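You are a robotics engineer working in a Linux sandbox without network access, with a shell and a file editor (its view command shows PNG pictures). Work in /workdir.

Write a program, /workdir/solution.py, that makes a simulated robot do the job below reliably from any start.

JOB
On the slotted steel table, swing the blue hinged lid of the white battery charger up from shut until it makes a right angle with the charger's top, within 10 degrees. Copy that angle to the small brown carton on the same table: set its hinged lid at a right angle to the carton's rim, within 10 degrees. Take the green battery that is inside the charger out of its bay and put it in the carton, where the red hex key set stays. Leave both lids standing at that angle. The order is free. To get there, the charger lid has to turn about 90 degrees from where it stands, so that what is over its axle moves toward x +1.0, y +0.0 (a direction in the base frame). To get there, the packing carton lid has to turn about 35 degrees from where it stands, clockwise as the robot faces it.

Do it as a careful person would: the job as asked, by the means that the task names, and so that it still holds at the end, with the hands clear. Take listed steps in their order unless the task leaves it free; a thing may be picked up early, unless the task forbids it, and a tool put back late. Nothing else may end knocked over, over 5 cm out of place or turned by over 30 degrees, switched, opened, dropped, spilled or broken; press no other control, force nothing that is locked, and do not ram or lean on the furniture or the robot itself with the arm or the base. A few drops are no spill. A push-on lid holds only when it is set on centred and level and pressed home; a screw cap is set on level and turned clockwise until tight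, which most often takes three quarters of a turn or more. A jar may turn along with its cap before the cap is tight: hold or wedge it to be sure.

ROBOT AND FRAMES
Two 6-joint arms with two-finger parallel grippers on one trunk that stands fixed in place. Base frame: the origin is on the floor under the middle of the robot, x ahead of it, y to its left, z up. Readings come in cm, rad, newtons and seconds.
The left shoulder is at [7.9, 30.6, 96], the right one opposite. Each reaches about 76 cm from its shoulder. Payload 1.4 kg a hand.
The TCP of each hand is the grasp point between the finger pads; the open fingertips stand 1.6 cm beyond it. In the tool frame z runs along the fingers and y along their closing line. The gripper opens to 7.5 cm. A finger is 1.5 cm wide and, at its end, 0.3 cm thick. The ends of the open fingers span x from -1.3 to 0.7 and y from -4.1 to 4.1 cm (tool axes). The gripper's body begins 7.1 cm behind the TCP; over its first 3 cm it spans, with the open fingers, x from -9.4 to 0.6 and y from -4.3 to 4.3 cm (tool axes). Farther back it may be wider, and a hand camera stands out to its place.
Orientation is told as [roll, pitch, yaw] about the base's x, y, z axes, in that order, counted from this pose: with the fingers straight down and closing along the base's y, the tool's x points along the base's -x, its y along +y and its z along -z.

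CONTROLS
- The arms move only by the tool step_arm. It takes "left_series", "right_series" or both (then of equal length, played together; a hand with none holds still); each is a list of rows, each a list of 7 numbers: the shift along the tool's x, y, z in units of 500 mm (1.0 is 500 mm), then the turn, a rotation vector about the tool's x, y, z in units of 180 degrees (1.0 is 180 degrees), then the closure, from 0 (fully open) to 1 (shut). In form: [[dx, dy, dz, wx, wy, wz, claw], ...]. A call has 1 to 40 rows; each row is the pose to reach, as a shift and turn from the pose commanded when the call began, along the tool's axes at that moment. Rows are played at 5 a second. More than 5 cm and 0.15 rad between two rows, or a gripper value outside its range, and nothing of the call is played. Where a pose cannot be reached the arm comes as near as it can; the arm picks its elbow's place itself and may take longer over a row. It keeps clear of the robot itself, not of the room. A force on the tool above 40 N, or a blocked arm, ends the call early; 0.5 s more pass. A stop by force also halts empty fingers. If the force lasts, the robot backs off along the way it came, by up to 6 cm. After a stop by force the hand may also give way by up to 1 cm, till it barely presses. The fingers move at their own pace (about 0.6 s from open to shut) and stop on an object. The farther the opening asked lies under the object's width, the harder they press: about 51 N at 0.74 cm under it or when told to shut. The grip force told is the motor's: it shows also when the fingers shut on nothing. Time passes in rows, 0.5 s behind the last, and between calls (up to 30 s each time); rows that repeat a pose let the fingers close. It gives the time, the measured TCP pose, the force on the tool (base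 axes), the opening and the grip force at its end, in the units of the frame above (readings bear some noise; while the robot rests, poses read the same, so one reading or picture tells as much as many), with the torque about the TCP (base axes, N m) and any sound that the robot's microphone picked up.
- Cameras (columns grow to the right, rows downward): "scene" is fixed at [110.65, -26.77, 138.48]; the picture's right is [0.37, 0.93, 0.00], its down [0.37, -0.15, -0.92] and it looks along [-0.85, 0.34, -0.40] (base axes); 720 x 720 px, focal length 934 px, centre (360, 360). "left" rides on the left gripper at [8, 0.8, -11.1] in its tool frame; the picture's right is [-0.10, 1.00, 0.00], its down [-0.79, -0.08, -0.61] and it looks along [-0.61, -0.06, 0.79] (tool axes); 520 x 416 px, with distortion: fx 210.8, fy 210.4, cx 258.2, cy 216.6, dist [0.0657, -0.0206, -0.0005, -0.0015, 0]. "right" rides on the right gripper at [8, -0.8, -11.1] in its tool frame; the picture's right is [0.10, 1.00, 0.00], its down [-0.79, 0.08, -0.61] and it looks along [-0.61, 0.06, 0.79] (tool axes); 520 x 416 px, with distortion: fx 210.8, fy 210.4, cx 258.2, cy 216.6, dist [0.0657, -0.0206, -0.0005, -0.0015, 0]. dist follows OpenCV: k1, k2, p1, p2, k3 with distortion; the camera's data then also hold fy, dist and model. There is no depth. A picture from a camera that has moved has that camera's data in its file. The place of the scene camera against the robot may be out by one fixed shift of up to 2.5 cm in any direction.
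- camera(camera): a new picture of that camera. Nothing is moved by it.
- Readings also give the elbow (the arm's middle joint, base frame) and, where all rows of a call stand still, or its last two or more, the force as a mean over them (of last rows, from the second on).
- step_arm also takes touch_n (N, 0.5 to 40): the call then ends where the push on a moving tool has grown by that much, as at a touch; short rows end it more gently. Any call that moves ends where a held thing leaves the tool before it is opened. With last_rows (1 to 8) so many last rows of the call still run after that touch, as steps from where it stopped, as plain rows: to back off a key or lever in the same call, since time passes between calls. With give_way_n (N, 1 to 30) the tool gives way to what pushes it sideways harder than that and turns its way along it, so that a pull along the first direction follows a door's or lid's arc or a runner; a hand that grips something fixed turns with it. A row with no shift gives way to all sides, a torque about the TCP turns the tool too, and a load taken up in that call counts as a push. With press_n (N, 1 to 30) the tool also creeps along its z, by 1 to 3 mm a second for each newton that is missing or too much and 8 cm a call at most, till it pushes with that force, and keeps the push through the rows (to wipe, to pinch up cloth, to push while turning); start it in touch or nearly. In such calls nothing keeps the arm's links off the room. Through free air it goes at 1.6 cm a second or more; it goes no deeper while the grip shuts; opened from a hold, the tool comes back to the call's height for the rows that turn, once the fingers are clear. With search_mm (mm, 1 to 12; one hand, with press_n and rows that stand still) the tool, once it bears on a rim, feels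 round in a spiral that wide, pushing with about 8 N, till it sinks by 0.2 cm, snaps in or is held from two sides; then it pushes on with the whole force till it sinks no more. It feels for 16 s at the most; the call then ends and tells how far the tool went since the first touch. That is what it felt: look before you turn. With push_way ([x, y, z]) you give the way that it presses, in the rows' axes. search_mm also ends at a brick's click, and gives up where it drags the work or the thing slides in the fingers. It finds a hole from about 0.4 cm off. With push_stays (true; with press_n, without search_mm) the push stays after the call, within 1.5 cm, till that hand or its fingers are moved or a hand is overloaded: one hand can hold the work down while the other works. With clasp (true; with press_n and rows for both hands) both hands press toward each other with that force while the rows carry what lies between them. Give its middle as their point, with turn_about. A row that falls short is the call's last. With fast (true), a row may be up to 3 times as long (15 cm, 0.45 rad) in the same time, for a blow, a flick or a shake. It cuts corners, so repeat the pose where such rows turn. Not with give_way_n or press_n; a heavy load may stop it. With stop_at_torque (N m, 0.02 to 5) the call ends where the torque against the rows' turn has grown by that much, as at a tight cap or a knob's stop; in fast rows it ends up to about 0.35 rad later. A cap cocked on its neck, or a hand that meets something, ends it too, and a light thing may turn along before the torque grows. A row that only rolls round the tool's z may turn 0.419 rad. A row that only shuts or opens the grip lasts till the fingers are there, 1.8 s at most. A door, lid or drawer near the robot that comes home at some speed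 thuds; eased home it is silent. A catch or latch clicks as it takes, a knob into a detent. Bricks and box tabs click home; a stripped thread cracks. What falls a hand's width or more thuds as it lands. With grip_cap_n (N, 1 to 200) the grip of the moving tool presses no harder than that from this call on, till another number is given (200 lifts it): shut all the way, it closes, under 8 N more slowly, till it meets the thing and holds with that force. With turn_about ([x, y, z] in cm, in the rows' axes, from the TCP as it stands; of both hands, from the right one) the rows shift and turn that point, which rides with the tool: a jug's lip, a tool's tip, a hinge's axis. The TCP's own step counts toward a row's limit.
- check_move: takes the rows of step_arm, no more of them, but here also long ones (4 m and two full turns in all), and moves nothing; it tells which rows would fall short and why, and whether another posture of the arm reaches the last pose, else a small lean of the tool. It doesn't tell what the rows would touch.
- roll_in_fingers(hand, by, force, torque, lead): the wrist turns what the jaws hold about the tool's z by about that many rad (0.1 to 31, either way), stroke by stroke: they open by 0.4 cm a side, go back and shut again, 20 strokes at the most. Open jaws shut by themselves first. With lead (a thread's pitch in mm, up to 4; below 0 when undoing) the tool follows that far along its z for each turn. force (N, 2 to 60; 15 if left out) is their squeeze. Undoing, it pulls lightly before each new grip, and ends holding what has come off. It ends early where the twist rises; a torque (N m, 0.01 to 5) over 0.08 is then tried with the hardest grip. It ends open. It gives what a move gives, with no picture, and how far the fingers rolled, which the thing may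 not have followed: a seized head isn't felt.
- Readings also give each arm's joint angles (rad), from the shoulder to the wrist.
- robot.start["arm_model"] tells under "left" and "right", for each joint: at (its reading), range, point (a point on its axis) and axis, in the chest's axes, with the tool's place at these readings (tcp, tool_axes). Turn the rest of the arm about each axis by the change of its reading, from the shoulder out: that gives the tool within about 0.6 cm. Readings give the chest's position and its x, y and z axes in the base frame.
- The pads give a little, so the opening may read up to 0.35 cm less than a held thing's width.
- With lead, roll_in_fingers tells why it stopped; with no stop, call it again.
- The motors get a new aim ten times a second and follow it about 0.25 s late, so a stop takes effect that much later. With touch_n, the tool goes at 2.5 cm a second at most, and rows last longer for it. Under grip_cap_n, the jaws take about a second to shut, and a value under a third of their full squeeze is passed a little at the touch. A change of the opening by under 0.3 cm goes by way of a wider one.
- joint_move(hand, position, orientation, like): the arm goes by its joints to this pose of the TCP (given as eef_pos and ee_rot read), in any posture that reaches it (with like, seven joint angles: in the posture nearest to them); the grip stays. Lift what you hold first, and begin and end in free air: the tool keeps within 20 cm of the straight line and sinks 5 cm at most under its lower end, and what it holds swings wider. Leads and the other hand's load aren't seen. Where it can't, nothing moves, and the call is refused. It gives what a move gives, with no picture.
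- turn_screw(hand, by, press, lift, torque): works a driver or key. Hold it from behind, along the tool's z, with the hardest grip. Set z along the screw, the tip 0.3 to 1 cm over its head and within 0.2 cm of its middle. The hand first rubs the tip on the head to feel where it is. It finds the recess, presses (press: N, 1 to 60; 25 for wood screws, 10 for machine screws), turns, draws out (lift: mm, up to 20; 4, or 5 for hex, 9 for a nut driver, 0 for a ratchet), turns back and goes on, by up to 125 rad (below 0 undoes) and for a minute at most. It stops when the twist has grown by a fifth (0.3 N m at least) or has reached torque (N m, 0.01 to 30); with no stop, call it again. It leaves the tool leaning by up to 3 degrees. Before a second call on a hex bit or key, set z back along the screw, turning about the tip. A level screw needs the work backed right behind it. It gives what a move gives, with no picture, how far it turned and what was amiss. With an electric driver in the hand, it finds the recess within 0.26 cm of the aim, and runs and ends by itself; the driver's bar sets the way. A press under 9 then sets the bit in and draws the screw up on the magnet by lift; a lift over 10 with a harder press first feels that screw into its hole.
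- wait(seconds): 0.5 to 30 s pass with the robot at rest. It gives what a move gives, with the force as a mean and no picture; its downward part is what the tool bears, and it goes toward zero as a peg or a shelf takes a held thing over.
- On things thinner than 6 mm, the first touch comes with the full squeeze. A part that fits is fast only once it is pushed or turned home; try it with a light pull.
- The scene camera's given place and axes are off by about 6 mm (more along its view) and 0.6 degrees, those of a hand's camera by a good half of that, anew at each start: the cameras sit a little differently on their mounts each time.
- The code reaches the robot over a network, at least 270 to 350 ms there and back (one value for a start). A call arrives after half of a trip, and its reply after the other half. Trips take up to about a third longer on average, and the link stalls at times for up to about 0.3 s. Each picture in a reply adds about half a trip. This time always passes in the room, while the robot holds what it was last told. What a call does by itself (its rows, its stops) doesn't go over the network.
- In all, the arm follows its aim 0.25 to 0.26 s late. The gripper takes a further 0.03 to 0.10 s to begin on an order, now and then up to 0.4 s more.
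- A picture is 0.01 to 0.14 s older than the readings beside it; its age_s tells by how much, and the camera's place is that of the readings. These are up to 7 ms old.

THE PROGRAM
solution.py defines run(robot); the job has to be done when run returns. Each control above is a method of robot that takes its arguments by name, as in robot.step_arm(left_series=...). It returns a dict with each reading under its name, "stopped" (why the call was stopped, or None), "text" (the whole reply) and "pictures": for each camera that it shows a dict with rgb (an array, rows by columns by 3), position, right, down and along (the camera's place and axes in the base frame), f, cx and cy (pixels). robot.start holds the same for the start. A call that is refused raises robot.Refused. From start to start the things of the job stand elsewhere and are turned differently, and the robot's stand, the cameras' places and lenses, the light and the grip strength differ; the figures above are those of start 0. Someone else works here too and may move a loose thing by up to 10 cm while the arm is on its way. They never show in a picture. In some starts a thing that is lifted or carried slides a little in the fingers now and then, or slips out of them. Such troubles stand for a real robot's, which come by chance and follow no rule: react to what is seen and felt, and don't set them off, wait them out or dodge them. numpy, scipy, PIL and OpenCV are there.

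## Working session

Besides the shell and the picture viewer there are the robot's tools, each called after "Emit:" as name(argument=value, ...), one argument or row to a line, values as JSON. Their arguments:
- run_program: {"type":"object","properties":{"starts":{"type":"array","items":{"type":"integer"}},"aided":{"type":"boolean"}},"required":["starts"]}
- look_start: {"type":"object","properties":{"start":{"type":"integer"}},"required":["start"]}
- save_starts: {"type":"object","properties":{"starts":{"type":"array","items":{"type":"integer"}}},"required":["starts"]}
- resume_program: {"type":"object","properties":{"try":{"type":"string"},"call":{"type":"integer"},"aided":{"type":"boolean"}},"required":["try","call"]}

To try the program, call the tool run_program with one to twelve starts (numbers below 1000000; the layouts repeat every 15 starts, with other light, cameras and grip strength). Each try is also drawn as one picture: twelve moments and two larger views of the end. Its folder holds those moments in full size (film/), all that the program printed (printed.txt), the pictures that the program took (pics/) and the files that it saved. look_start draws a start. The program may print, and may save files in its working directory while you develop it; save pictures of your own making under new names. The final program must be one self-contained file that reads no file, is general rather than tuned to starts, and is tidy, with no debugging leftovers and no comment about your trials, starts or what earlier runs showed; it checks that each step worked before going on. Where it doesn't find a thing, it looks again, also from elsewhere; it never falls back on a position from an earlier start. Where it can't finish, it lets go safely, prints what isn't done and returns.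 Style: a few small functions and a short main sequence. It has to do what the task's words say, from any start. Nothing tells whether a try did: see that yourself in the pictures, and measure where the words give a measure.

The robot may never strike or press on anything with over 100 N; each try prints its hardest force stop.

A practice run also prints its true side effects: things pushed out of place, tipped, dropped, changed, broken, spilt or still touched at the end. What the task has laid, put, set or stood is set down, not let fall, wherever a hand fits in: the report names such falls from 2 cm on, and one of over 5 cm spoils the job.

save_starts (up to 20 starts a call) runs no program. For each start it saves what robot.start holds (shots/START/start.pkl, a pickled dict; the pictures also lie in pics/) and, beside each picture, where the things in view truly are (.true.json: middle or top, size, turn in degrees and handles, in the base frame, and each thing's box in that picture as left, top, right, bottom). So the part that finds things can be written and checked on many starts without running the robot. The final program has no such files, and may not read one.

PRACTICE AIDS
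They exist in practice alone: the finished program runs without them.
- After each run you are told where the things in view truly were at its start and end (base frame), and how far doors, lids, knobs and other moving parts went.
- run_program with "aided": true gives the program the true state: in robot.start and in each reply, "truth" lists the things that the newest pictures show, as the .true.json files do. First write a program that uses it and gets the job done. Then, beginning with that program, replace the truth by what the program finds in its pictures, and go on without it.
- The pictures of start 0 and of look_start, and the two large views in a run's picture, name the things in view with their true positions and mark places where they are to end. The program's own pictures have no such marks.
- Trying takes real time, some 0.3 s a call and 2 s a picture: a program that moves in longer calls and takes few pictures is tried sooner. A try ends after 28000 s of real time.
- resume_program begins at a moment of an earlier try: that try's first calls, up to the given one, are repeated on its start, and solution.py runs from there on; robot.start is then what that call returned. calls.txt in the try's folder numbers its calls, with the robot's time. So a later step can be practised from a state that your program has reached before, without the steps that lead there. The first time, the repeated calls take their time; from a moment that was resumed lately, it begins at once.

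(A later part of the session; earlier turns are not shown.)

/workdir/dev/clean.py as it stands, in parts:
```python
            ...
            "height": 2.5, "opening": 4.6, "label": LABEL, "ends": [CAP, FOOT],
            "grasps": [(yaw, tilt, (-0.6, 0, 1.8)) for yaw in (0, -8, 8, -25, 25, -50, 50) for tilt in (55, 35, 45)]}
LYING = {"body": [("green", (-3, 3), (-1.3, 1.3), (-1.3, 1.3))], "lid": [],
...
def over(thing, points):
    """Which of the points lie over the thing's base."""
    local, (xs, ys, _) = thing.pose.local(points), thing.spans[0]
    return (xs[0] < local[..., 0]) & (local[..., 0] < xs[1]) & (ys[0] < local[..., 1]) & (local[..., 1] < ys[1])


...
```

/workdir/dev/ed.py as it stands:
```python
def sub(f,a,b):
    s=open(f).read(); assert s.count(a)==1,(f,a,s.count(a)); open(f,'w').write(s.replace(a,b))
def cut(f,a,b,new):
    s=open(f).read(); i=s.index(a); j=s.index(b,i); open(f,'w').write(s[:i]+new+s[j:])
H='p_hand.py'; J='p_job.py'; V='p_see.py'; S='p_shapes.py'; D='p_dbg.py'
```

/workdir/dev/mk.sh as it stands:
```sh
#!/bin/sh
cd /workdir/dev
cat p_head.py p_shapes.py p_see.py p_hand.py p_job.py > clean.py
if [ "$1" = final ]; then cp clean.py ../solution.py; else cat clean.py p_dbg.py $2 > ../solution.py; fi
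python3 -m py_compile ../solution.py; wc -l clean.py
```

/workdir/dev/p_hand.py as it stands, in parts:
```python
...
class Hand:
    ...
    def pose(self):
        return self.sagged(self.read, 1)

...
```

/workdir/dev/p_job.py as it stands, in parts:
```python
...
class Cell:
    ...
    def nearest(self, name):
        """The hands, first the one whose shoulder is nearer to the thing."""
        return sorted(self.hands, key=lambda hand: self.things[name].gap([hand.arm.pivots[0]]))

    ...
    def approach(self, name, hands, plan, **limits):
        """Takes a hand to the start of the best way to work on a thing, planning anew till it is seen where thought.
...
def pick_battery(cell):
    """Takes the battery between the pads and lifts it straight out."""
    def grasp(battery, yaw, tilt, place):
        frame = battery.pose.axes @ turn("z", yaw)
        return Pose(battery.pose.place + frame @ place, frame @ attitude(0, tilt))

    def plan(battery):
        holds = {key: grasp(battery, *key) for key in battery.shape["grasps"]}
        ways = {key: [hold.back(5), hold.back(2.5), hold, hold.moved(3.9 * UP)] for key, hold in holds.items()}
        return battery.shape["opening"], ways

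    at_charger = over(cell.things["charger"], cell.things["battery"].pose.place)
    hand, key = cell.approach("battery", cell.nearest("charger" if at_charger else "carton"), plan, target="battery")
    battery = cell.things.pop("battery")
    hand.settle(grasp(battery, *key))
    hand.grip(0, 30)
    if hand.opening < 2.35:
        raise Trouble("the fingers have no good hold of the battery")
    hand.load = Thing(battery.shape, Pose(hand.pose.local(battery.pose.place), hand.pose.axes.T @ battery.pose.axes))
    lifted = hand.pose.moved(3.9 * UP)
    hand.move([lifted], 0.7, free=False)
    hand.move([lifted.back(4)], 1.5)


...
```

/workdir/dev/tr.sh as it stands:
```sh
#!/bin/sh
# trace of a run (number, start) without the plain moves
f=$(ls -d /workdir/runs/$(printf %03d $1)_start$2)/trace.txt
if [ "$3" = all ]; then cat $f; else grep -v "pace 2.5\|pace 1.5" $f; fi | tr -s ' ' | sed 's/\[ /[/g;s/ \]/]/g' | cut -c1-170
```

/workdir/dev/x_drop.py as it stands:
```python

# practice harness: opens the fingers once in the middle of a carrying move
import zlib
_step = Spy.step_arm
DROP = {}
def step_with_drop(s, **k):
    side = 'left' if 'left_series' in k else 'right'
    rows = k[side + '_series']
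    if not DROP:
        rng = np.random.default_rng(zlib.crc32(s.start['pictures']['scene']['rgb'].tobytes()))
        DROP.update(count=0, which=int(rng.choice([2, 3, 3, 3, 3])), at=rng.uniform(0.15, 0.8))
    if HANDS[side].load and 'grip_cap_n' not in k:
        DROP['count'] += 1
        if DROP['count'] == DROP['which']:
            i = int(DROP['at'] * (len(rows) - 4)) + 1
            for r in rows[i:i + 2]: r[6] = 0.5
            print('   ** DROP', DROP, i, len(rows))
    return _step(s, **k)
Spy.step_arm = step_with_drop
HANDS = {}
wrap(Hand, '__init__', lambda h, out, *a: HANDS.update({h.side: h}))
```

Emit:
run_program(
  starts=[401,402,403,404],
  aided=true,
)

```text
start 401: the program ran to its end; ended at 266 s after 89 calls; force stops 0; side effects: none; picture: runs/023_start401/film.png
truly, at the start (base frame, cm): charger lid middle [56.0, -22.0, 91.2], turned to 0.1 degrees (shut 0.0, open 105.0); packing carton lid middle [60.8, 4.9, 97.6], turned to 125.0 degrees (shut 0.0, open 125.0); packing carton middle [49.5, 3.4, 88.0], turned -82.0 degrees; battery charger middle [55.2, -22.0, 88.2], turned -90.0 degrees; hex key set middle [49.0, 6.9, 86.7], turned -172.0 degrees; battery charger cord middle [67.9, -25.9, 86.5]; alkaline battery middle [69.3, 15.8, 87.9], turned -140.0 degrees; alkaline battery middle [69.3, 10.1, 87.9], turned -115.0 degrees; battery charger plug middle [77.9, -30.0, 87.1], turned -90.0 degrees; battery tray middle [74.5, 13.0, 85.8], turned -88.0 degrees; rechargeable battery middle [74.5, 9.9, 87.9], turned -65.0 degrees; alkaline battery middle [79.7, 15.4, 87.9], turned -40.0 degrees; zinc carbon battery middle [79.7, 9.7, 87.9], turned -15.0 degrees
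truly, at the end (base frame, cm): charger lid middle [59.7, -22.0, 95.8], turned to 94.0 degrees (shut 0.0, open 105.0); packing carton lid middle [56.5, 4.3, 98.9], turned to 90.9 degrees (shut 0.0, open 125.0); rechargeable battery middle [49.8, 0.0, 86.6], turned -152.0 degrees; packing carton middle [49.5, 3.4, 88.0], turned -82.0 degrees; second sprung charger contact middle [59.9, -25.0, 95.8], slid to -0.0 (shut 0.0, open 0.2); battery charger middle [55.2, -22.0, 88.2], turned -90.0 degrees; first sprung charger contact middle [59.9, -19.0, 95.8], slid to -0.0 (shut 0.0, open 0.2); hex key set middle [49.0, 6.8, 86.7], turned -172.0 degrees; battery charger cord middle [67.8, -25.9, 86.5]
truly, parts that move: charger lid turns from 0 (shut) to 105 (open) degrees: 0.1 at the start, 0 to 94 on the way, 94 at the end; packing carton lid turns from 0 (shut) to 125 (open) degrees: 125 at the start, 90.9 to 125 on the way, 90.9 at the end; second sprung charger contact slides from 0 (shut) to 2 (open) mm: -0 at the start, -0 to -0 on the way, -0 at the end; first sprung charger contact slides from 0 (shut) to 2 (open) mm: -0 at the start, -0 to -0 on the way, -0 at the end; limit switch roller lever turns from 0 (shut) to 9 (open) degrees: -0 at the start, -0 to -0 on the way, -0 at the end
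stow_battery: the right hand stopped short (stopped in row 6 (right hand): the held thing left the tool; the commanded pose is now the measured one)
Done: standing the charger's lid upright
Done: standing the carton's lid upright
Done: putting the battery in the carton
Done: clearing the hands

start 402: the simulator could not run this start; take another

start 403: the program ran to its end; ended at 363 s after 111 calls; force stops 0; side effects: none; picture: runs/023_start403/film.png
truly, at the start (base frame, cm): charger lid middle [56.0, -22.0, 91.2], turned to 0.1 degrees (shut 0.0, open 105.0); packing carton lid middle [51.1, 19.4, 97.6], turned to 125.0 degrees (shut 0.0, open 125.0); packing carton middle [47.3, 8.7, 88.0], turned -20.0 degrees; battery charger middle [55.2, -22.0, 88.2], turned -90.0 degrees; hex key set middle [44.0, 9.9, 86.7], turned -110.0 degrees; battery charger cord middle [67.9, -25.9, 86.5]; alkaline battery middle [69.3, 15.8, 87.9], turned -140.0 degrees; alkaline battery middle [69.3, 10.1, 87.9], turned -115.0 degrees; battery charger plug middle [77.9, -30.0, 87.1], turned -90.0 degrees; battery tray middle [74.5, 13.0, 85.8], turned -88.0 degrees; rechargeable battery middle [74.5, 9.9, 87.9], turned -65.0 degrees; alkaline battery middle [79.7, 15.4, 87.9], turned -40.0 degrees
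truly, at the end (base frame, cm): charger lid middle [59.6, -21.9, 95.8], turned to 90.2 degrees (shut 0.0, open 105.0); packing carton lid middle [49.7, 15.2, 98.9], turned to 90.4 degrees (shut 0.0, open 125.0); rechargeable battery middle [48.7, 5.6, 86.6], turned -39.0 degrees; packing carton middle [47.3, 8.7, 88.0], turned -20.0 degrees; second sprung charger contact middle [59.8, -24.9, 95.8], slid to -0.0 (shut 0.0, open 0.2); battery charger middle [55.4, -22.0, 88.2], turned -89.0 degrees; first sprung charger contact middle [59.8, -18.9, 95.8], slid to -0.0 (shut 0.0, open 0.2); hex key set middle [44.0, 9.9, 86.7], turned -110.0 degrees; battery charger cord middle [68.0, -25.9, 86.5]
truly, parts that move: charger lid turns from 0 (shut) to 105 (open) degrees: 0.1 at the start, 0 to 97.6 on the way, 90.2 at the end; packing carton lid turns from 0 (shut) to 125 (open) degrees: 125 at the start, 90.4 to 125 on the way, 90.4 at the end; second sprung charger contact slides from 0 (shut) to 2 (open) mm: -0 at the start, -0 to -0 on the way, -0 at the end; first sprung charger contact slides from 0 (shut) to 2 (open) mm: -0 at the start, -0 to -0 on the way, -0 at the end; green torch switch slides from 0 (shut) to 7 (open) mm: 0 at the start, 0 to 0 on the way, 0 at the end
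stow_battery: the right hand has lost the battery
Done: standing the charger's lid upright
Done: standing the carton's lid upright
Done: putting the battery in the carton
Done: clearing the hands

start 404: the program ran to its end; ended at 331 s after 104 calls; force stops 0; side effects: none; picture: runs/023_start404/film.png
truly, at the start (base frame, cm): charger lid middle [61.0, -27.0, 91.2], turned to 0.1 degrees (shut 0.0, open 105.0); packing carton lid middle [56.4, 17.3, 97.6], turned to 124.9 degrees (shut 0.0, open 125.0); packing carton middle [51.5, 7.1, 88.0], turned -26.0 degrees; battery charger middle [60.2, -27.0, 88.2], turned -90.0 degrees; hex key set middle [48.1, 8.7, 86.7], turned -114.0 degrees; alkaline battery middle [74.3, 10.8, 87.9], turned -140.0 degrees; alkaline battery middle [74.3, 5.1, 87.9], turned -115.0 degrees
truly, at the end (base frame, cm): charger lid middle [64.4, -27.0, 95.8], turned to 90.2 degrees (shut 0.0, open 105.0); packing carton lid middle [54.6, 13.9, 98.9], turned to 91.9 degrees (shut 0.0, open 125.0); rechargeable battery middle [54.6, 6.1, 87.8], turned -51.0 degrees; packing carton middle [51.6, 7.3, 88.0], turned -24.0 degrees; second sprung charger contact middle [64.6, -30.0, 95.8], slid to -0.0 (shut 0.0, open 0.2); battery charger middle [60.2, -27.0, 88.2], turned -91.0 degrees; first sprung charger contact middle [64.6, -24.0, 95.8], slid to -0.0 (shut 0.0, open 0.2); hex key set middle [48.2, 8.9, 86.7], turned -112.0 degrees; battery charger cord middle [72.8, -31.0, 86.5]
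truly, parts that move: charger lid turns from 0 (shut) to 105 (open) degrees: 0.1 at the start, 0.1 to 90.2 on the way, 90.2 at the end; packing carton lid turns from 0 (shut) to 125 (open) degrees: 124.9 at the start, 91.9 to 125 on the way, 91.9 at the end; second sprung charger contact slides from 0 (shut) to 2 (open) mm: -0 at the start, -0 to -0 on the way, -0 at the end; first sprung charger contact slides from 0 (shut) to 2 (open) mm: -0 at the start, -0 to -0 on the way, -0 at the end
stow_battery: the right hand has lost the battery
stow_battery: there is no room or reach for the hand
stow_battery: there is no room or reach for the hand
Done: standing the charger's lid upright
Done: standing the carton's lid upright
Done: putting the battery in the carton
Done: clearing the hands
```

```bash
cd /workdir/dev; cat > rec.sh <<'E'
#!/bin/sh
# the battery part of a trace
./tr.sh $1 $2 all | awk '/grip .* \(0, 30\)/{on=1} /chose .*(9.3|-9.3), /{on=0} on' | grep -v "scene c\| look \|pace 1.[25]" | sed 's/, (\[[67][0-9.]*, [0-9.-]*, 87.9\], -65.0, 0)//; s/ charger \[[^]]*\] [0-9.]*//; s/t=[0-9.]* //; s/; the commanded.*//' | cut -c1-140
E
chmod +x rec.sh; for s in 401 403 404; do echo == $s; ./rec.sh 23 $s; done
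```

```text
== 401
#37 grip right (0, 30) -> 2.52 27.0
#38 move right pace 0.7 to [54.98 -18.79 94.37] err [-0.31 -0.01 -0.63] F [0.0, 0.0, -3.0] open 2.52
 !! stopped in row 6 (right hand): the held thing left the tool
stow_battery: the right hand stopped short (stopped in row 6 (right hand): the held thing left the tool
#40 grip right (0, 30) -> 0.02 28.3
#41 grip right (2.52,) -> 2.51 0.1
#42 move right pace 1.0 to [48.34 -18.85 99.17] err [-0.02 -0.1 0.22] F [4.1, -0.2, -0.6] open 2.51
#43 grip right (7.5,) -> 7.5 0.1
#45 move right pace 2.5 to [32. -36.02 103.] err [-0.06 0.03 -0.01] F [0.0, 1.6, -0.3] open 7.5
#46 grip right (7.5,) -> 7.5 0.0
#47 right battery [54.28 -21.48 90.04] lying 97 | true [([54.4, -22.0, 89.9], -168.0, 90)]
 chose right (-90, 45, (0, 0, 0.6))
#48 grip right (7.0,) -> 6.98 0.1
#49 move right pace 2.5 to [50.77 -21.94 94.17] err [-0.24 0.1 0.13] F [-3.0, -1.1, -1.3] open 6.98
#50 right battery [53.9 -21.32 90.08] lying 100 | true [([54.4, -22.0, 89.9], -168.0, 90)]
#51 move right pace 1.0 to [53.9 -21.32 90.68] err [0.13 0.05 0.2] F [-4.8, -1.0, -1.5] open 6.98
#52 move right pace 1.0 to [53.9 -21.32 90.68] err [0.16 0.01 0.1] F [-0.3, 0.7, 3.2] open 6.97
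#53 move right pace 1.0 to [53.9 -21.32 90.68] err [0.18 0.05 0.15] F [-4.3, -0.3, 0.3] open 6.98
#54 grip right (0, 30) -> 4.97 25.9
 ** DROP {'count': 3, 'which': 3, 'at': 0.5961133870482507} 3 9
#55 move right pace 0.7 to [54.01 -21.47 94.66] err [-0.36 -0.15 -0.73] F [0.8, 0.3, -2.5] open 4.97
 chose right (13, 0, ((-7.0), (-3.0), (-5.8)))
#58 move right pace 2.5 to [49.66 0.75 95.48] err [-0.09 -0.06 -0.4] F [-6.1, -4.6, -2.5] open 4.78
#59 right carton [55.82 4.48 91.1] yaw 7.8 angle 122.7 merit 136 | true [56.4 4.3 91.1] yaw 8.0 angle 125.0 keys [1.45 5.45]
#60 move right pace 1.0 to [49.59 0.52 88.3] err [-0.16 -0.1 -0.1] F [1.0, -0.1, 0.8] open 4.78
#61 move right pace 0.3 to [49.59 0.52 87.35] err [0.19 0.06 0.39] F [3.1, 2.7, 3.9] open 4.78
#62 grip right (6.58,) -> 6.57 0.1
#64 right battery [48.99 3.45 87.8] standing | true [([49.8, 0.1, 86.6], -152.0, 90)]
#66 move right pace 2.5 to [32. -36.02 103.] err [0.06 -0.02 0.05] F [-1.6, 1.6, -2.3] open 6.57
#67 grip right (7.5,) -> 7.5 0.1
== 403
#48 grip right (0, 30) -> 2.51 29.2
#49 move right pace 0.7 to [55.74 -20. 94.24] err [-0.37 -0.15 -0.93] F [-0.5, -0.5, -3.7] open 2.51
 chose right (7, 15, ((-5.0), (-5.0), (-5.8)))
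 ** DROP {'count': 3, 'which': 3, 'at': 0.3348275163470431} 5 18
 .. heard: thud
stow_battery: the right hand has lost the battery
#53 grip right (0, 30) -> 0.02 0.0
#54 grip right (2.52,) -> 2.53 0.1
#55 move right pace 1.0 to [50.14 5.25 100.5] err [-0.05 0.13 0.02] F [3.8, 3.6, 1.5] open 2.53
#56 grip right (7.5,) -> 7.49 0.1
#58 move right pace 2.5 to [32. -36.01 103.] err [-0.09 0.02 -0.27] F [-0.7, 2.2, -1.7] open 7.49
#59 grip right (7.5,) -> 7.49 0.1
#60 right battery [47.59 -11.26 86.4] lying 35 | true [([48.0, -10.6, 86.3], -57.0, 90)]
 chose right (0, 45, (0, 0, 0.6))
#61 grip right (7.0,) -> 6.98 0.1
#62 move right pace 2.5 to [44.69 -13.28 90.54] err [-0.08 -0.01 0.13] F [-3.4, -2.1, 0.2] open 6.98
#63 right battery NOT SEEN | true [([55.7, -6.7, 86.3], -62.0, 90)]
 chose right (0, 15, (0, 0, 0.6))
#65 move right pace 2.5 to [46.53 -12. 91.83] err [0.09 0.03 0.08] F [-5.1, -3.1, -1.8] open 6.98
#66 right battery [56.84 -7.64 86.4] lying 45 | true [([55.7, -6.7, 86.3], -62.0, 90)]
 chose right (0, 45, (0, 0, 0.6))
#67 move right pace 2.5 to [54.34 -10.14 90.54] err [-0.05 -0.07 -0.06] F [-4.9, -1.7, 0.3] open 6.98
#68 right battery [56.7 -6.9 86.4] lying 28 | true [([55.7, -6.7, 86.3], -62.0, 90)]
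 chose right (0, 45, (0, 0, 0.6))
#69 move right pace 2.5 to [53.57 -8.54 90.54] err [0.08 -0.02 0.12] F [-3.9, -1.6, 0.4] open 6.98
#70 right battery [56.42 -7.27 86.4] lying 30 | true [([55.7, -6.7, 86.3], -62.0, 90)]
#71 move right pace 1.0 to [56.42 -7.27 87.] err [0.02 -0.06 0.13] F [-5.1, -1.7, 0.2] open 6.98
#72 grip right (0, 30) -> 2.53 25.9
#73 move right pace 0.7 to [56.57 -7.24 91.05] err [-0.09 -0.01 -0.56] F [-0.8, -0.7, -3.2] open 2.53
 chose right (13, 15, ((-9.0), (-3.0), (-5.8)))
#76 move right pace 2.5 to [49.35 5.06 96.09] err [-0.05 0.09 -0.13] F [-3.3, -3.3, -1.3] open 2.48
#77 right carton [49.93 14.6 91.44] yaw 70.4 angle 125.5 merit 97 | true [49.6 15.3 91.1] yaw 70.0 angle 125.0 keys [1.45 5.45]
#78 move right pace 1.0 to [49.98 5.32 89.09] err [-0.31 0.1 -0.87] F [3.2, 2.6, 1.9] open 2.48
#79 move right pace 0.3 to [49.98 5.32 88.14] err [-0.08 -0.11 0.08] F [3.5, 3.4, 0.0] open 2.48
#80 grip right (4.28,) -> 4.27 0.1
#82 right battery [48.07 7.9 87.82] standing | true [([48.7, 5.6, 86.6], -39.0, 90)]
#84 move right pace 2.5 to [32. -36.01 103.] err [0.19 0.01 0.15] F [-0.4, 1.6, -0.9] open 4.27
#85 grip right (7.5,) -> 7.48 0.0
== 404
#46 grip right (0, 30) -> 2.51 29.5
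#47 move right pace 0.7 to [58.76 -24.56 94.56] err [-0.35 -0.16 -0.31] F [-0.7, 0.0, -2.4] open 2.51
 chose right (7, 30, ((-7.0), (-3.0), (-5.8)))
 ** DROP {'count': 3, 'which': 3, 'at': 0.6033116528054988} 10 19
stow_battery: the right hand has lost the battery
#51 grip right (0, 30) -> 0.02 0.1
#52 grip right (2.52,) -> 2.53 0.1
#53 move right pace 1.0 to [53.33 2.22 100.92] err [0.12 -0.06 0.12] F [5.8, 4.3, 0.1] open 2.53
#54 grip right (7.5,) -> 7.47 0.0
#56 move right pace 2.5 to [32. -35.99 103.] err [0.42 -0.13 0.54] F [1.3, 1.5, -1.3] open 7.47
#57 grip right (7.5,) -> 7.47 0.0
#58 right battery [54.29 -6.46 87.6] standing | true [([57.5, -5.0, 87.5], -51.0, 0)]
stow_battery: there is no room or reach for the hand
#60 right battery [54.26 -6.19 87.6] standing | true [([57.5, -5.0, 87.5], -51.0, 0)]
stow_battery: there is no room or reach for the hand
#62 right battery [54.37 -6.08 87.6] standing | true [([57.5, -5.0, 87.5], -51.0, 0)]
 chose right (50, 45, (-0.6, 0, 1.8))
#63 grip right (4.6,) -> 4.57 0.1
#64 move right pace 2.5 to [51.72 -9.25 92.94] err [0.08 -0.09 0.16] F [-5.2, -1.1, -0.5] open 4.57
#65 right battery [55.52 -5.29 87.6] standing | true [([57.5, -5.0, 87.5], -51.0, 0)]
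#66 move right pace 1.0 to [55.13 -5.75 89.4] err [0.26 0.01 0.02] F [-2.1, -0.9, -0.3] open 4.57
#67 move right pace 1.0 to [55.13 -5.75 89.4] err [0.21 0.01 0.02] F [5.0, 1.2, -0.3] open 4.57
#68 move right pace 1.0 to [55.13 -5.75 89.4] err [-0.17 0.09 -0.16] F [4.4, 1.2, -1.3] open 4.57
#69 grip right (0, 30) -> 2.48 29.1
#70 move right pace 0.7 to [54.96 -5.71 93.13] err [-0.27 -0.12 -0.58] F [0.6, -0.3, -3.2] open 2.48
 chose right (0, 15, ((-7.0), (-3.0), (-5.8)))
#73 move right pace 2.5 to [53.82 5.14 97.56] err [-0.48 -0.18 -0.58] F [-6.7, -4.6, -2.8] open 2.48
#74 right carton [52.93 12.94 91.04] yaw 65.5 angle 125.7 merit 66 | true [54.5 13.7 91.1] yaw 66.0 angle 125.0 keys [2.2 6.2]
#75 move right pace 1.0 to [52.21 4.91 90.19] err [-0.16 -0.02 -0.57] F [5.3, 4.1, -0.6] open 2.48
#76 move right pace 0.3 to [52.21 4.91 89.24] err [-0.02 -0.04 0.22] F [6.5, 3.3, 1.8] open 2.48
#77 grip right (4.28,) -> 4.32 0.1
#79 right battery [49.78 6.57 87.78] standing | true [([54.6, 6.2, 87.8], -51.0, 0)]
#81 move right pace 2.5 to [32. -35.99 103.] err [-0.01 -0.15 -0.74] F [-1.5, 2.0, -0.4] open 4.32
#82 grip right (7.5,) -> 7.53 0.1
```

```bash
cd /workdir/dev; python3 - <<'E'
from ed import *
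sub(J,'''    at_charger = over(cell.things["charger"], cell.things["battery"].pose.place)
    hand, key = cell.approach("battery", cell.nearest("charger" if at_charger else "carton"), plan, target="battery")
''','''    hands = cell.nearest("charger" if over(cell.things["charger"], cell.things["battery"].pose.place) else "carton")
    hand, key = cell.approach("battery", hands, plan, target="battery", least=-0.4 * len(cell.failed))
''')
sub(S,'''"grasps": [(yaw, tilt, (-0.6, 0, 1.8)) for yaw in (0, -8, 8, -25, 25, -50, 50) for tilt in (55, 35, 45)]}''','''"grasps": [(yaw, tilt, (-0.6, 0, 1.8)) for yaw in (0, -8, 8, -25, 25, -50, 50, -70, 70)
                       for tilt in (55, 35, 45)]}''')
E
./mk.sh dev x_drop.py
```

```text
996 clean.py
```

Emit:
run_program(
  starts=[405,406,407,408,409,410],
  aided=true,
)

```text
start 405: the program ran to its end; ended at 406 s after 114 calls; force stops 0; side effects: none; picture: runs/024_start405/film.png
truly, at the start (base frame, cm): charger lid middle [56.0, -17.0, 91.2], turned to 0.1 degrees (shut 0.0, open 105.0); packing carton lid middle [43.0, 23.1, 97.6], turned to 125.0 degrees (shut 0.0, open 125.0); packing carton middle [48.6, 13.2, 88.0], turned 30.0 degrees; battery charger middle [55.2, -17.0, 88.2], turned -90.0 degrees; battery charger cord middle [67.9, -20.9, 86.5]; hex key set middle [45.6, 11.5, 86.7], turned -60.0 degrees; alkaline battery middle [69.3, 20.8, 87.9], turned -140.0 degrees; alkaline battery middle [69.3, 15.1, 87.9], turned -115.0 degrees; battery tray middle [74.5, 18.0, 85.8], turned -88.0 degrees; limit switch roller lever middle [79.3, 56.6, 87.6], turned to -0.0 degrees (shut 0.0, open 9.0); rechargeable battery middle [74.5, 14.9, 87.9], turned -65.0 degrees
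truly, at the end (base frame, cm): charger lid middle [59.3, -17.0, 95.8], turned to 89.1 degrees (shut 0.0, open 105.0); packing carton lid middle [44.0, 21.3, 98.9], turned to 92.4 degrees (shut 0.0, open 125.0); rechargeable battery middle [49.6, 16.5, 86.6], turned 4.0 degrees; packing carton middle [48.1, 15.3, 88.0], turned 35.0 degrees; hex key set middle [45.2, 13.3, 86.7], turned -55.0 degrees; second sprung charger contact middle [59.4, -20.0, 95.7], slid to -0.0 (shut 0.0, open 0.2); battery charger middle [55.1, -16.9, 88.2], turned -91.0 degrees; first sprung charger contact middle [59.6, -14.0, 95.7], slid to -0.0 (shut 0.0, open 0.2); battery charger cord middle [67.7, -21.0, 86.5]; alkaline battery middle [69.3, 20.8, 87.9], turned -140.0 degrees
truly, parts that move: charger lid turns from 0 (shut) to 105 (open) degrees: 0.1 at the start, 0 to 89.1 on the way, 89.1 at the end; packing carton lid turns from 0 (shut) to 125 (open) degrees: 125 at the start, 92.4 to 125 on the way, 92.4 at the end; limit switch roller lever turns from 0 (shut) to 9 (open) degrees: -0 at the start, -0 to -0 on the way, -0 at the end; second sprung charger contact slides from 0 (shut) to 2 (open) mm: -0 at the start, -0 to -0 on the way, -0 at the end; first sprung charger contact slides from 0 (shut) to 2 (open) mm: -0 at the start, -0 to -0 on the way, -0 at the end
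stow_battery: there is no room or reach for the hand
stow_battery: the right hand does not find the battery
Done: standing the charger's lid upright
Done: standing the carton's lid upright
Done: putting the battery in the carton
Done: clearing the hands

start 406: the program ran to its end; ended at 221 s after 72 calls; force stops 0; side effects: cell nimh was dropped, not set down; rechargeable battery was let fall 10 cm into its place; picture: runs/024_start406/film.png
truly, at the start (base frame, cm): charger lid middle [51.0, -22.0, 91.2], turned to 0.1 degrees (shut 0.0, open 105.0); packing carton lid middle [45.8, 12.5, 97.6], turned to 125.0 degrees (shut 0.0, open 125.0); packing carton middle [42.0, 1.8, 88.0], turned -19.0 degrees; battery charger middle [50.2, -22.0, 88.2], turned -90.0 degrees; hex key set middle [38.7, 3.0, 86.7], turned -109.0 degrees; alkaline battery middle [64.3, 15.8, 87.9], turned -140.0 degrees; alkaline battery middle [64.3, 10.1, 87.9], turned -115.0 degrees; battery tray middle [69.5, 13.0, 85.8], turned -88.0 degrees; rechargeable battery middle [69.5, 9.9, 87.9], turned -65.0 degrees; alkaline battery middle [74.7, 15.4, 87.9], turned -40.0 degrees; zinc carbon battery middle [74.7, 9.7, 87.9], turned -15.0 degrees; limit switch roller lever middle [74.3, 51.6, 87.6], turned to -0.0 degrees (shut 0.0, open 9.0); optical fibre middle [80.0, 44.8, 91.0]
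truly, at the end (base frame, cm): charger lid middle [54.5, -22.0, 95.8], turned to 91.4 degrees (shut 0.0, open 105.0); packing carton lid middle [44.5, 8.6, 98.9], turned to 92.8 degrees (shut 0.0, open 125.0); rechargeable battery middle [45.4, -3.8, 86.6], turned -23.0 degrees; packing carton middle [42.1, 1.8, 88.0], turned -20.0 degrees; second sprung charger contact middle [54.7, -25.0, 95.8], slid to -0.0 (shut 0.0, open 0.2); battery charger middle [50.2, -22.0, 88.2], turned -90.0 degrees; first sprung charger contact middle [54.7, -19.0, 95.8], slid to -0.0 (shut 0.0, open 0.2); battery charger cord middle [62.8, -26.0, 86.5]; hex key set middle [38.8, 2.9, 86.7], turned -110.0 degrees; alkaline battery middle [64.3, 15.8, 87.9], turned -140.0 degrees; battery charger plug middle [72.9, -30.0, 87.1], turned -90.0 degrees; alkaline battery middle [64.3, 10.1, 87.9], turned -115.0 degrees
truly, parts that move: charger lid turns from 0 (shut) to 105 (open) degrees: 0.1 at the start, 0 to 92.2 on the way, 91.4 at the end; packing carton lid turns from 0 (shut) to 125 (open) degrees: 125 at the start, 92.8 to 125 on the way, 92.8 at the end; limit switch roller lever turns from 0 (shut) to 9 (open) degrees: -0 at the start, -0 to -0 on the way, -0 at the end; first sprung charger contact slides from 0 (shut) to 2 (open) mm: -0 at the start, -0 to -0 on the way, -0 at the end; second sprung charger contact slides from 0 (shut) to 2 (open) mm: -0 at the start, -0 to -0 on the way, -0 at the end
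stow_battery: the right hand has lost the battery
Done: standing the charger's lid upright
Done: standing the carton's lid upright
Done: putting the battery in the carton
Done: clearing the hands

start 407: the program ran to its end; ended at 397 s after 117 calls; force stops 0; side effects: none; picture: runs/024_start407/film.png
truly, at the start (base frame, cm): charger lid middle [56.0, -17.0, 91.2], turned to 0.1 degrees (shut 0.0, open 105.0); packing carton lid middle [49.6, 29.1, 97.6], turned to 125.0 degrees (shut 0.0, open 125.0); packing carton middle [50.5, 17.7, 88.0], turned 4.0 degrees; battery charger middle [55.2, -17.0, 88.2], turned -90.0 degrees; hex key set middle [47.0, 17.4, 86.7], turned -86.0 degrees; battery charger cord middle [67.9, -20.9, 86.5]; alkaline battery middle [69.3, 20.8, 87.9], turned -140.0 degrees; battery charger plug middle [77.9, -25.0, 87.1], turned -90.0 degrees; alkaline battery middle [69.3, 15.1, 87.9], turned -115.0 degrees; battery tray middle [74.5, 18.0, 85.8], turned -88.0 degrees; limit switch roller lever middle [79.3, 56.6, 87.6], turned to -0.0 degrees (shut 0.0, open 9.0); rechargeable battery middle [74.5, 14.9, 87.9], turned -65.0 degrees
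truly, at the end (base frame, cm): charger lid middle [59.4, -17.0, 95.8], turned to 89.9 degrees (shut 0.0, open 105.0); packing carton lid middle [50.0, 24.9, 98.9], turned to 92.2 degrees (shut 0.0, open 125.0); rechargeable battery middle [52.9, 17.7, 86.6], turned -12.0 degrees; packing carton middle [50.6, 17.7, 88.0], turned 4.0 degrees; hex key set middle [47.1, 17.4, 86.7], turned -86.0 degrees; second sprung charger contact middle [59.6, -20.0, 95.7], slid to -0.0 (shut 0.0, open 0.2); battery charger middle [55.2, -16.9, 88.2], turned -91.0 degrees; first sprung charger contact middle [59.6, -14.0, 95.7], slid to -0.0 (shut 0.0, open 0.2); battery charger cord middle [67.8, -21.0, 86.5]; alkaline battery middle [69.3, 20.8, 87.9], turned -140.0 degrees; alkaline battery middle [69.3, 15.1, 87.9], turned -115.0 degrees
truly, parts that move: charger lid turns from 0 (shut) to 105 (open) degrees: 0.1 at the start, 0 to 89.9 on the way, 89.9 at the end; packing carton lid turns from 0 (shut) to 125 (open) degrees: 125 at the start, 92.2 to 125 on the way, 92.2 at the end; limit switch roller lever turns from 0 (shut) to 9 (open) degrees: -0 at the start, -0 to -0 on the way, -0 at the end; first sprung charger contact slides from 0 (shut) to 2 (open) mm: -0 at the start, -0 to -0 on the way, -0 at the end; second sprung charger contact slides from 0 (shut) to 2 (open) mm: -0 at the start, -0 to -0 on the way, -0 at the end
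stow_battery: there is no room or reach for the hand
stow_battery: the right hand does not find the battery
Done: standing the charger's lid upright
Done: standing the carton's lid upright
Done: putting the battery in the carton
Done: clearing the hands

start 408: the program ran to its end; ended at 351 s after 110 calls; force stops 0; side effects: none; picture: runs/024_start408/film.png
truly, at the start (base frame, cm): charger lid middle [61.0, -17.0, 91.2], turned to 0.1 degrees (shut 0.0, open 105.0); packing carton lid middle [59.2, 14.7, 97.6], turned to 125.0 degrees (shut 0.0, open 125.0); packing carton middle [57.0, 3.5, 88.0], turned -11.0 degrees; battery charger middle [60.2, -17.0, 88.2], turned -90.0 degrees; hex key set middle [53.6, 4.2, 86.7], turned -101.0 degrees; battery charger cord middle [72.9, -20.9, 86.5]; alkaline battery middle [74.3, 20.8, 87.9], turned -140.0 degrees; alkaline battery middle [74.3, 15.1, 87.9], turned -115.0 degrees; battery tray middle [79.5, 18.0, 85.8], turned -88.0 degrees; rechargeable battery middle [79.5, 14.9, 87.9], turned -65.0 degrees; battery charger plug middle [82.9, -25.0, 87.1], turned -90.0 degrees
truly, at the end (base frame, cm): charger lid middle [64.3, -17.0, 95.8], turned to 89.6 degrees (shut 0.0, open 105.0); packing carton lid middle [58.4, 10.3, 98.9], turned to 90.2 degrees (shut 0.0, open 125.0); rechargeable battery middle [58.7, 2.8, 87.8], turned -52.0 degrees; packing carton middle [57.0, 3.5, 88.0], turned -11.0 degrees; second sprung charger contact middle [64.6, -20.0, 95.7], slid to -0.0 (shut 0.0, open 0.2); battery charger middle [60.2, -16.9, 88.2], turned -90.0 degrees; first sprung charger contact middle [64.6, -14.0, 95.7], slid to -0.0 (shut 0.0, open 0.2); hex key set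 middle [53.6, 4.2, 86.7], turned -101.0 degrees
truly, parts that move: charger lid turns from 0 (shut) to 105 (open) degrees: 0.1 at the start, 0.1 to 89.9 on the way, 89.6 at the end; packing carton lid turns from 0 (shut) to 125 (open) degrees: 125 at the start, 90.2 to 125 on the way, 90.2 at the end; second sprung charger contact slides from 0 (shut) to 2 (open) mm: -0 at the start, -0 to -0 on the way, -0 at the end; first sprung charger contact slides from 0 (shut) to 2 (open) mm: -0 at the start, -0 to -0 on the way, -0 at the end
stow_battery: the right hand has lost the battery
Done: standing the charger's lid upright
Done: standing the carton's lid upright
Done: putting the battery in the carton
Done: clearing the hands

start 409: the program ran to its end; ended at 586 s after 164 calls; force stops 0; side effects: cell nimh on the floor; cell nimh was dropped, not set down; rechargeable battery was let fall 99 cm into its place; picture: runs/024_start409/film.png
truly, at the start (base frame, cm): charger lid middle [61.0, -17.0, 91.2], turned to 0.1 degrees (shut 0.0, open 105.0); packing carton lid middle [58.2, 14.8, 97.6], turned to 125.0 degrees (shut 0.0, open 125.0); packing carton middle [55.3, 3.8, 88.0], turned -15.0 degrees; battery charger middle [60.2, -17.0, 88.2], turned -90.0 degrees; hex key set middle [51.9, 4.7, 86.7], turned -105.0 degrees; battery charger cord middle [72.9, -20.9, 86.5]; alkaline battery middle [74.3, 20.8, 87.9], turned -140.0 degrees; alkaline battery middle [74.3, 15.1, 87.9], turned -115.0 degrees; battery tray middle [79.5, 18.0, 85.8], turned -88.0 degrees; rechargeable battery middle [79.5, 14.9, 87.9], turned -65.0 degrees; battery charger plug middle [82.9, -25.0, 87.1], turned -90.0 degrees
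truly, at the end (base frame, cm): charger lid middle [64.5, -17.0, 95.8], turned to 91.0 degrees (shut 0.0, open 105.0); packing carton lid middle [57.0, 10.7, 98.9], turned to 89.7 degrees (shut 0.0, open 125.0); rechargeable battery middle [30.8, -36.3, 1.3], turned -65.0 degrees; packing carton middle [55.4, 4.0, 88.0], turned -14.0 degrees; second sprung charger contact middle [64.7, -20.0, 95.8], slid to -0.0 (shut 0.0, open 0.2); battery charger middle [60.2, -17.0, 88.2], turned -90.0 degrees; hex key set middle [52.0, 4.8, 86.7], turned -104.0 degrees; first sprung charger contact middle [64.7, -14.0, 95.8], slid to -0.0 (shut 0.0, open 0.2)
truly, parts that move: charger lid turns from 0 (shut) to 105 (open) degrees: 0.1 at the start, 0.1 to 91.1 on the way, 91 at the end; packing carton lid turns from 0 (shut) to 125 (open) degrees: 125 at the start, 89.7 to 125 on the way, 89.7 at the end; second sprung charger contact slides from 0 (shut) to 2 (open) mm: -0 at the start, -0 to -0 on the way, -0 at the end; first sprung charger contact slides from 0 (shut) to 2 (open) mm: -0 at the start, -0 to -0 on the way, -0 at the end
stow_battery: the right hand stopped short (stopped in row 6 (right hand): the held thing left the tool; the commanded pose is now the measured one)
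stow_battery: the right hand has lost the battery
stow_battery: there is no room or reach for the hand
stow_battery: there is no room or reach for the hand
stow_battery: there is no room or reach for the hand
stow_battery: there is no room or reach for the hand
stow_battery: there is no room or reach for the hand
clear_hands: there is no room or reach for the hand
clear_hands: there is no room or reach for the hand
clear_hands: there is no room or reach for the hand
clear_hands: there is no room or reach for the hand
clear_hands: there is no room or reach for the hand
Done: standing the charger's lid upright
Done: standing the carton's lid upright
Not done: putting the battery in the carton
Done: clearing the hands

start 410: the program ran to its end; ended at 284 s after 93 calls; force stops 0; side effects: cell nimh was dropped, not set down; rechargeable battery was let fall 8 cm into its place; picture: runs/024_start410/film.png
truly, at the start (base frame, cm): charger lid middle [56.0, -27.0, 91.2], turned to 0.1 degrees (shut 0.0, open 105.0); packing carton lid middle [59.0, -0.7, 97.6], turned to 125.0 degrees (shut 0.0, open 125.0); packing carton middle [48.8, -5.8, 88.0], turned -63.0 degrees; battery charger middle [55.2, -27.0, 88.2], turned -90.0 degrees; hex key set middle [47.2, -2.7, 86.7], turned -153.0 degrees; alkaline battery middle [69.3, 10.8, 87.9], turned -140.0 degrees; alkaline battery middle [69.3, 5.1, 87.9], turned -115.0 degrees; battery tray middle [74.5, 8.0, 85.8], turned -88.0 degrees; rechargeable battery middle [74.5, 4.9, 87.9], turned -65.0 degrees; limit switch roller lever middle [79.3, 46.6, 87.6], turned to -0.0 degrees (shut 0.0, open 9.0); alkaline battery middle [79.7, 10.4, 87.9], turned -40.0 degrees
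truly, at the end (base frame, cm): charger lid middle [59.3, -27.0, 95.8], turned to 89.6 degrees (shut 0.0, open 105.0); packing carton lid middle [55.1, -2.7, 98.9], turned to 90.6 degrees (shut 0.0, open 125.0); rechargeable battery middle [47.5, -14.7, 86.6], turned -153.0 degrees; packing carton middle [48.8, -5.8, 88.0], turned -63.0 degrees; second sprung charger contact middle [59.5, -30.0, 95.7], slid to -0.0 (shut 0.0, open 0.2); battery charger middle [55.2, -27.0, 88.2], turned -91.0 degrees; first sprung charger contact middle [59.6, -24.0, 95.7], slid to -0.0 (shut 0.0, open 0.2); hex key set middle [47.2, -2.7, 86.7], turned -153.0 degrees; battery charger cord middle [67.8, -31.0, 86.5]; tester contact slider middle [52.3, 72.8, 89.0], slid to 3.0 (shut 0.0, open 3.0)
truly, parts that move: charger lid turns from 0 (shut) to 105 (open) degrees: 0.1 at the start, 0.1 to 89.6 on the way, 89.6 at the end; packing carton lid turns from 0 (shut) to 125 (open) degrees: 125 at the start, 90.6 to 125 on the way, 90.6 at the end; limit switch roller lever turns from 0 (shut) to 9 (open) degrees: -0 at the start, -0 to -0 on the way, -0 at the end; second sprung charger contact slides from 0 (shut) to 2 (open) mm: -0 at the start, -0 to -0 on the way, -0 at the end; first sprung charger contact slides from 0 (shut) to 2 (open) mm: -0 at the start, -0 to -0 on the way, -0 at the end; tester contact slider slides from 0 (shut) to 30 (open) mm: 30 at the start, 30 to 30 on the way, 30 at the end; battery test button slides from 0 (shut) to 3 (open) mm: -0 at the start, -0 to -0 on the way, -0 at the end
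stow_battery: the right hand has lost the battery
stow_battery: the battery is not to be seen
Done: standing the charger's lid upright
Done: standing the carton's lid upright
Done: putting the battery in the carton
Done: clearing the hands
```

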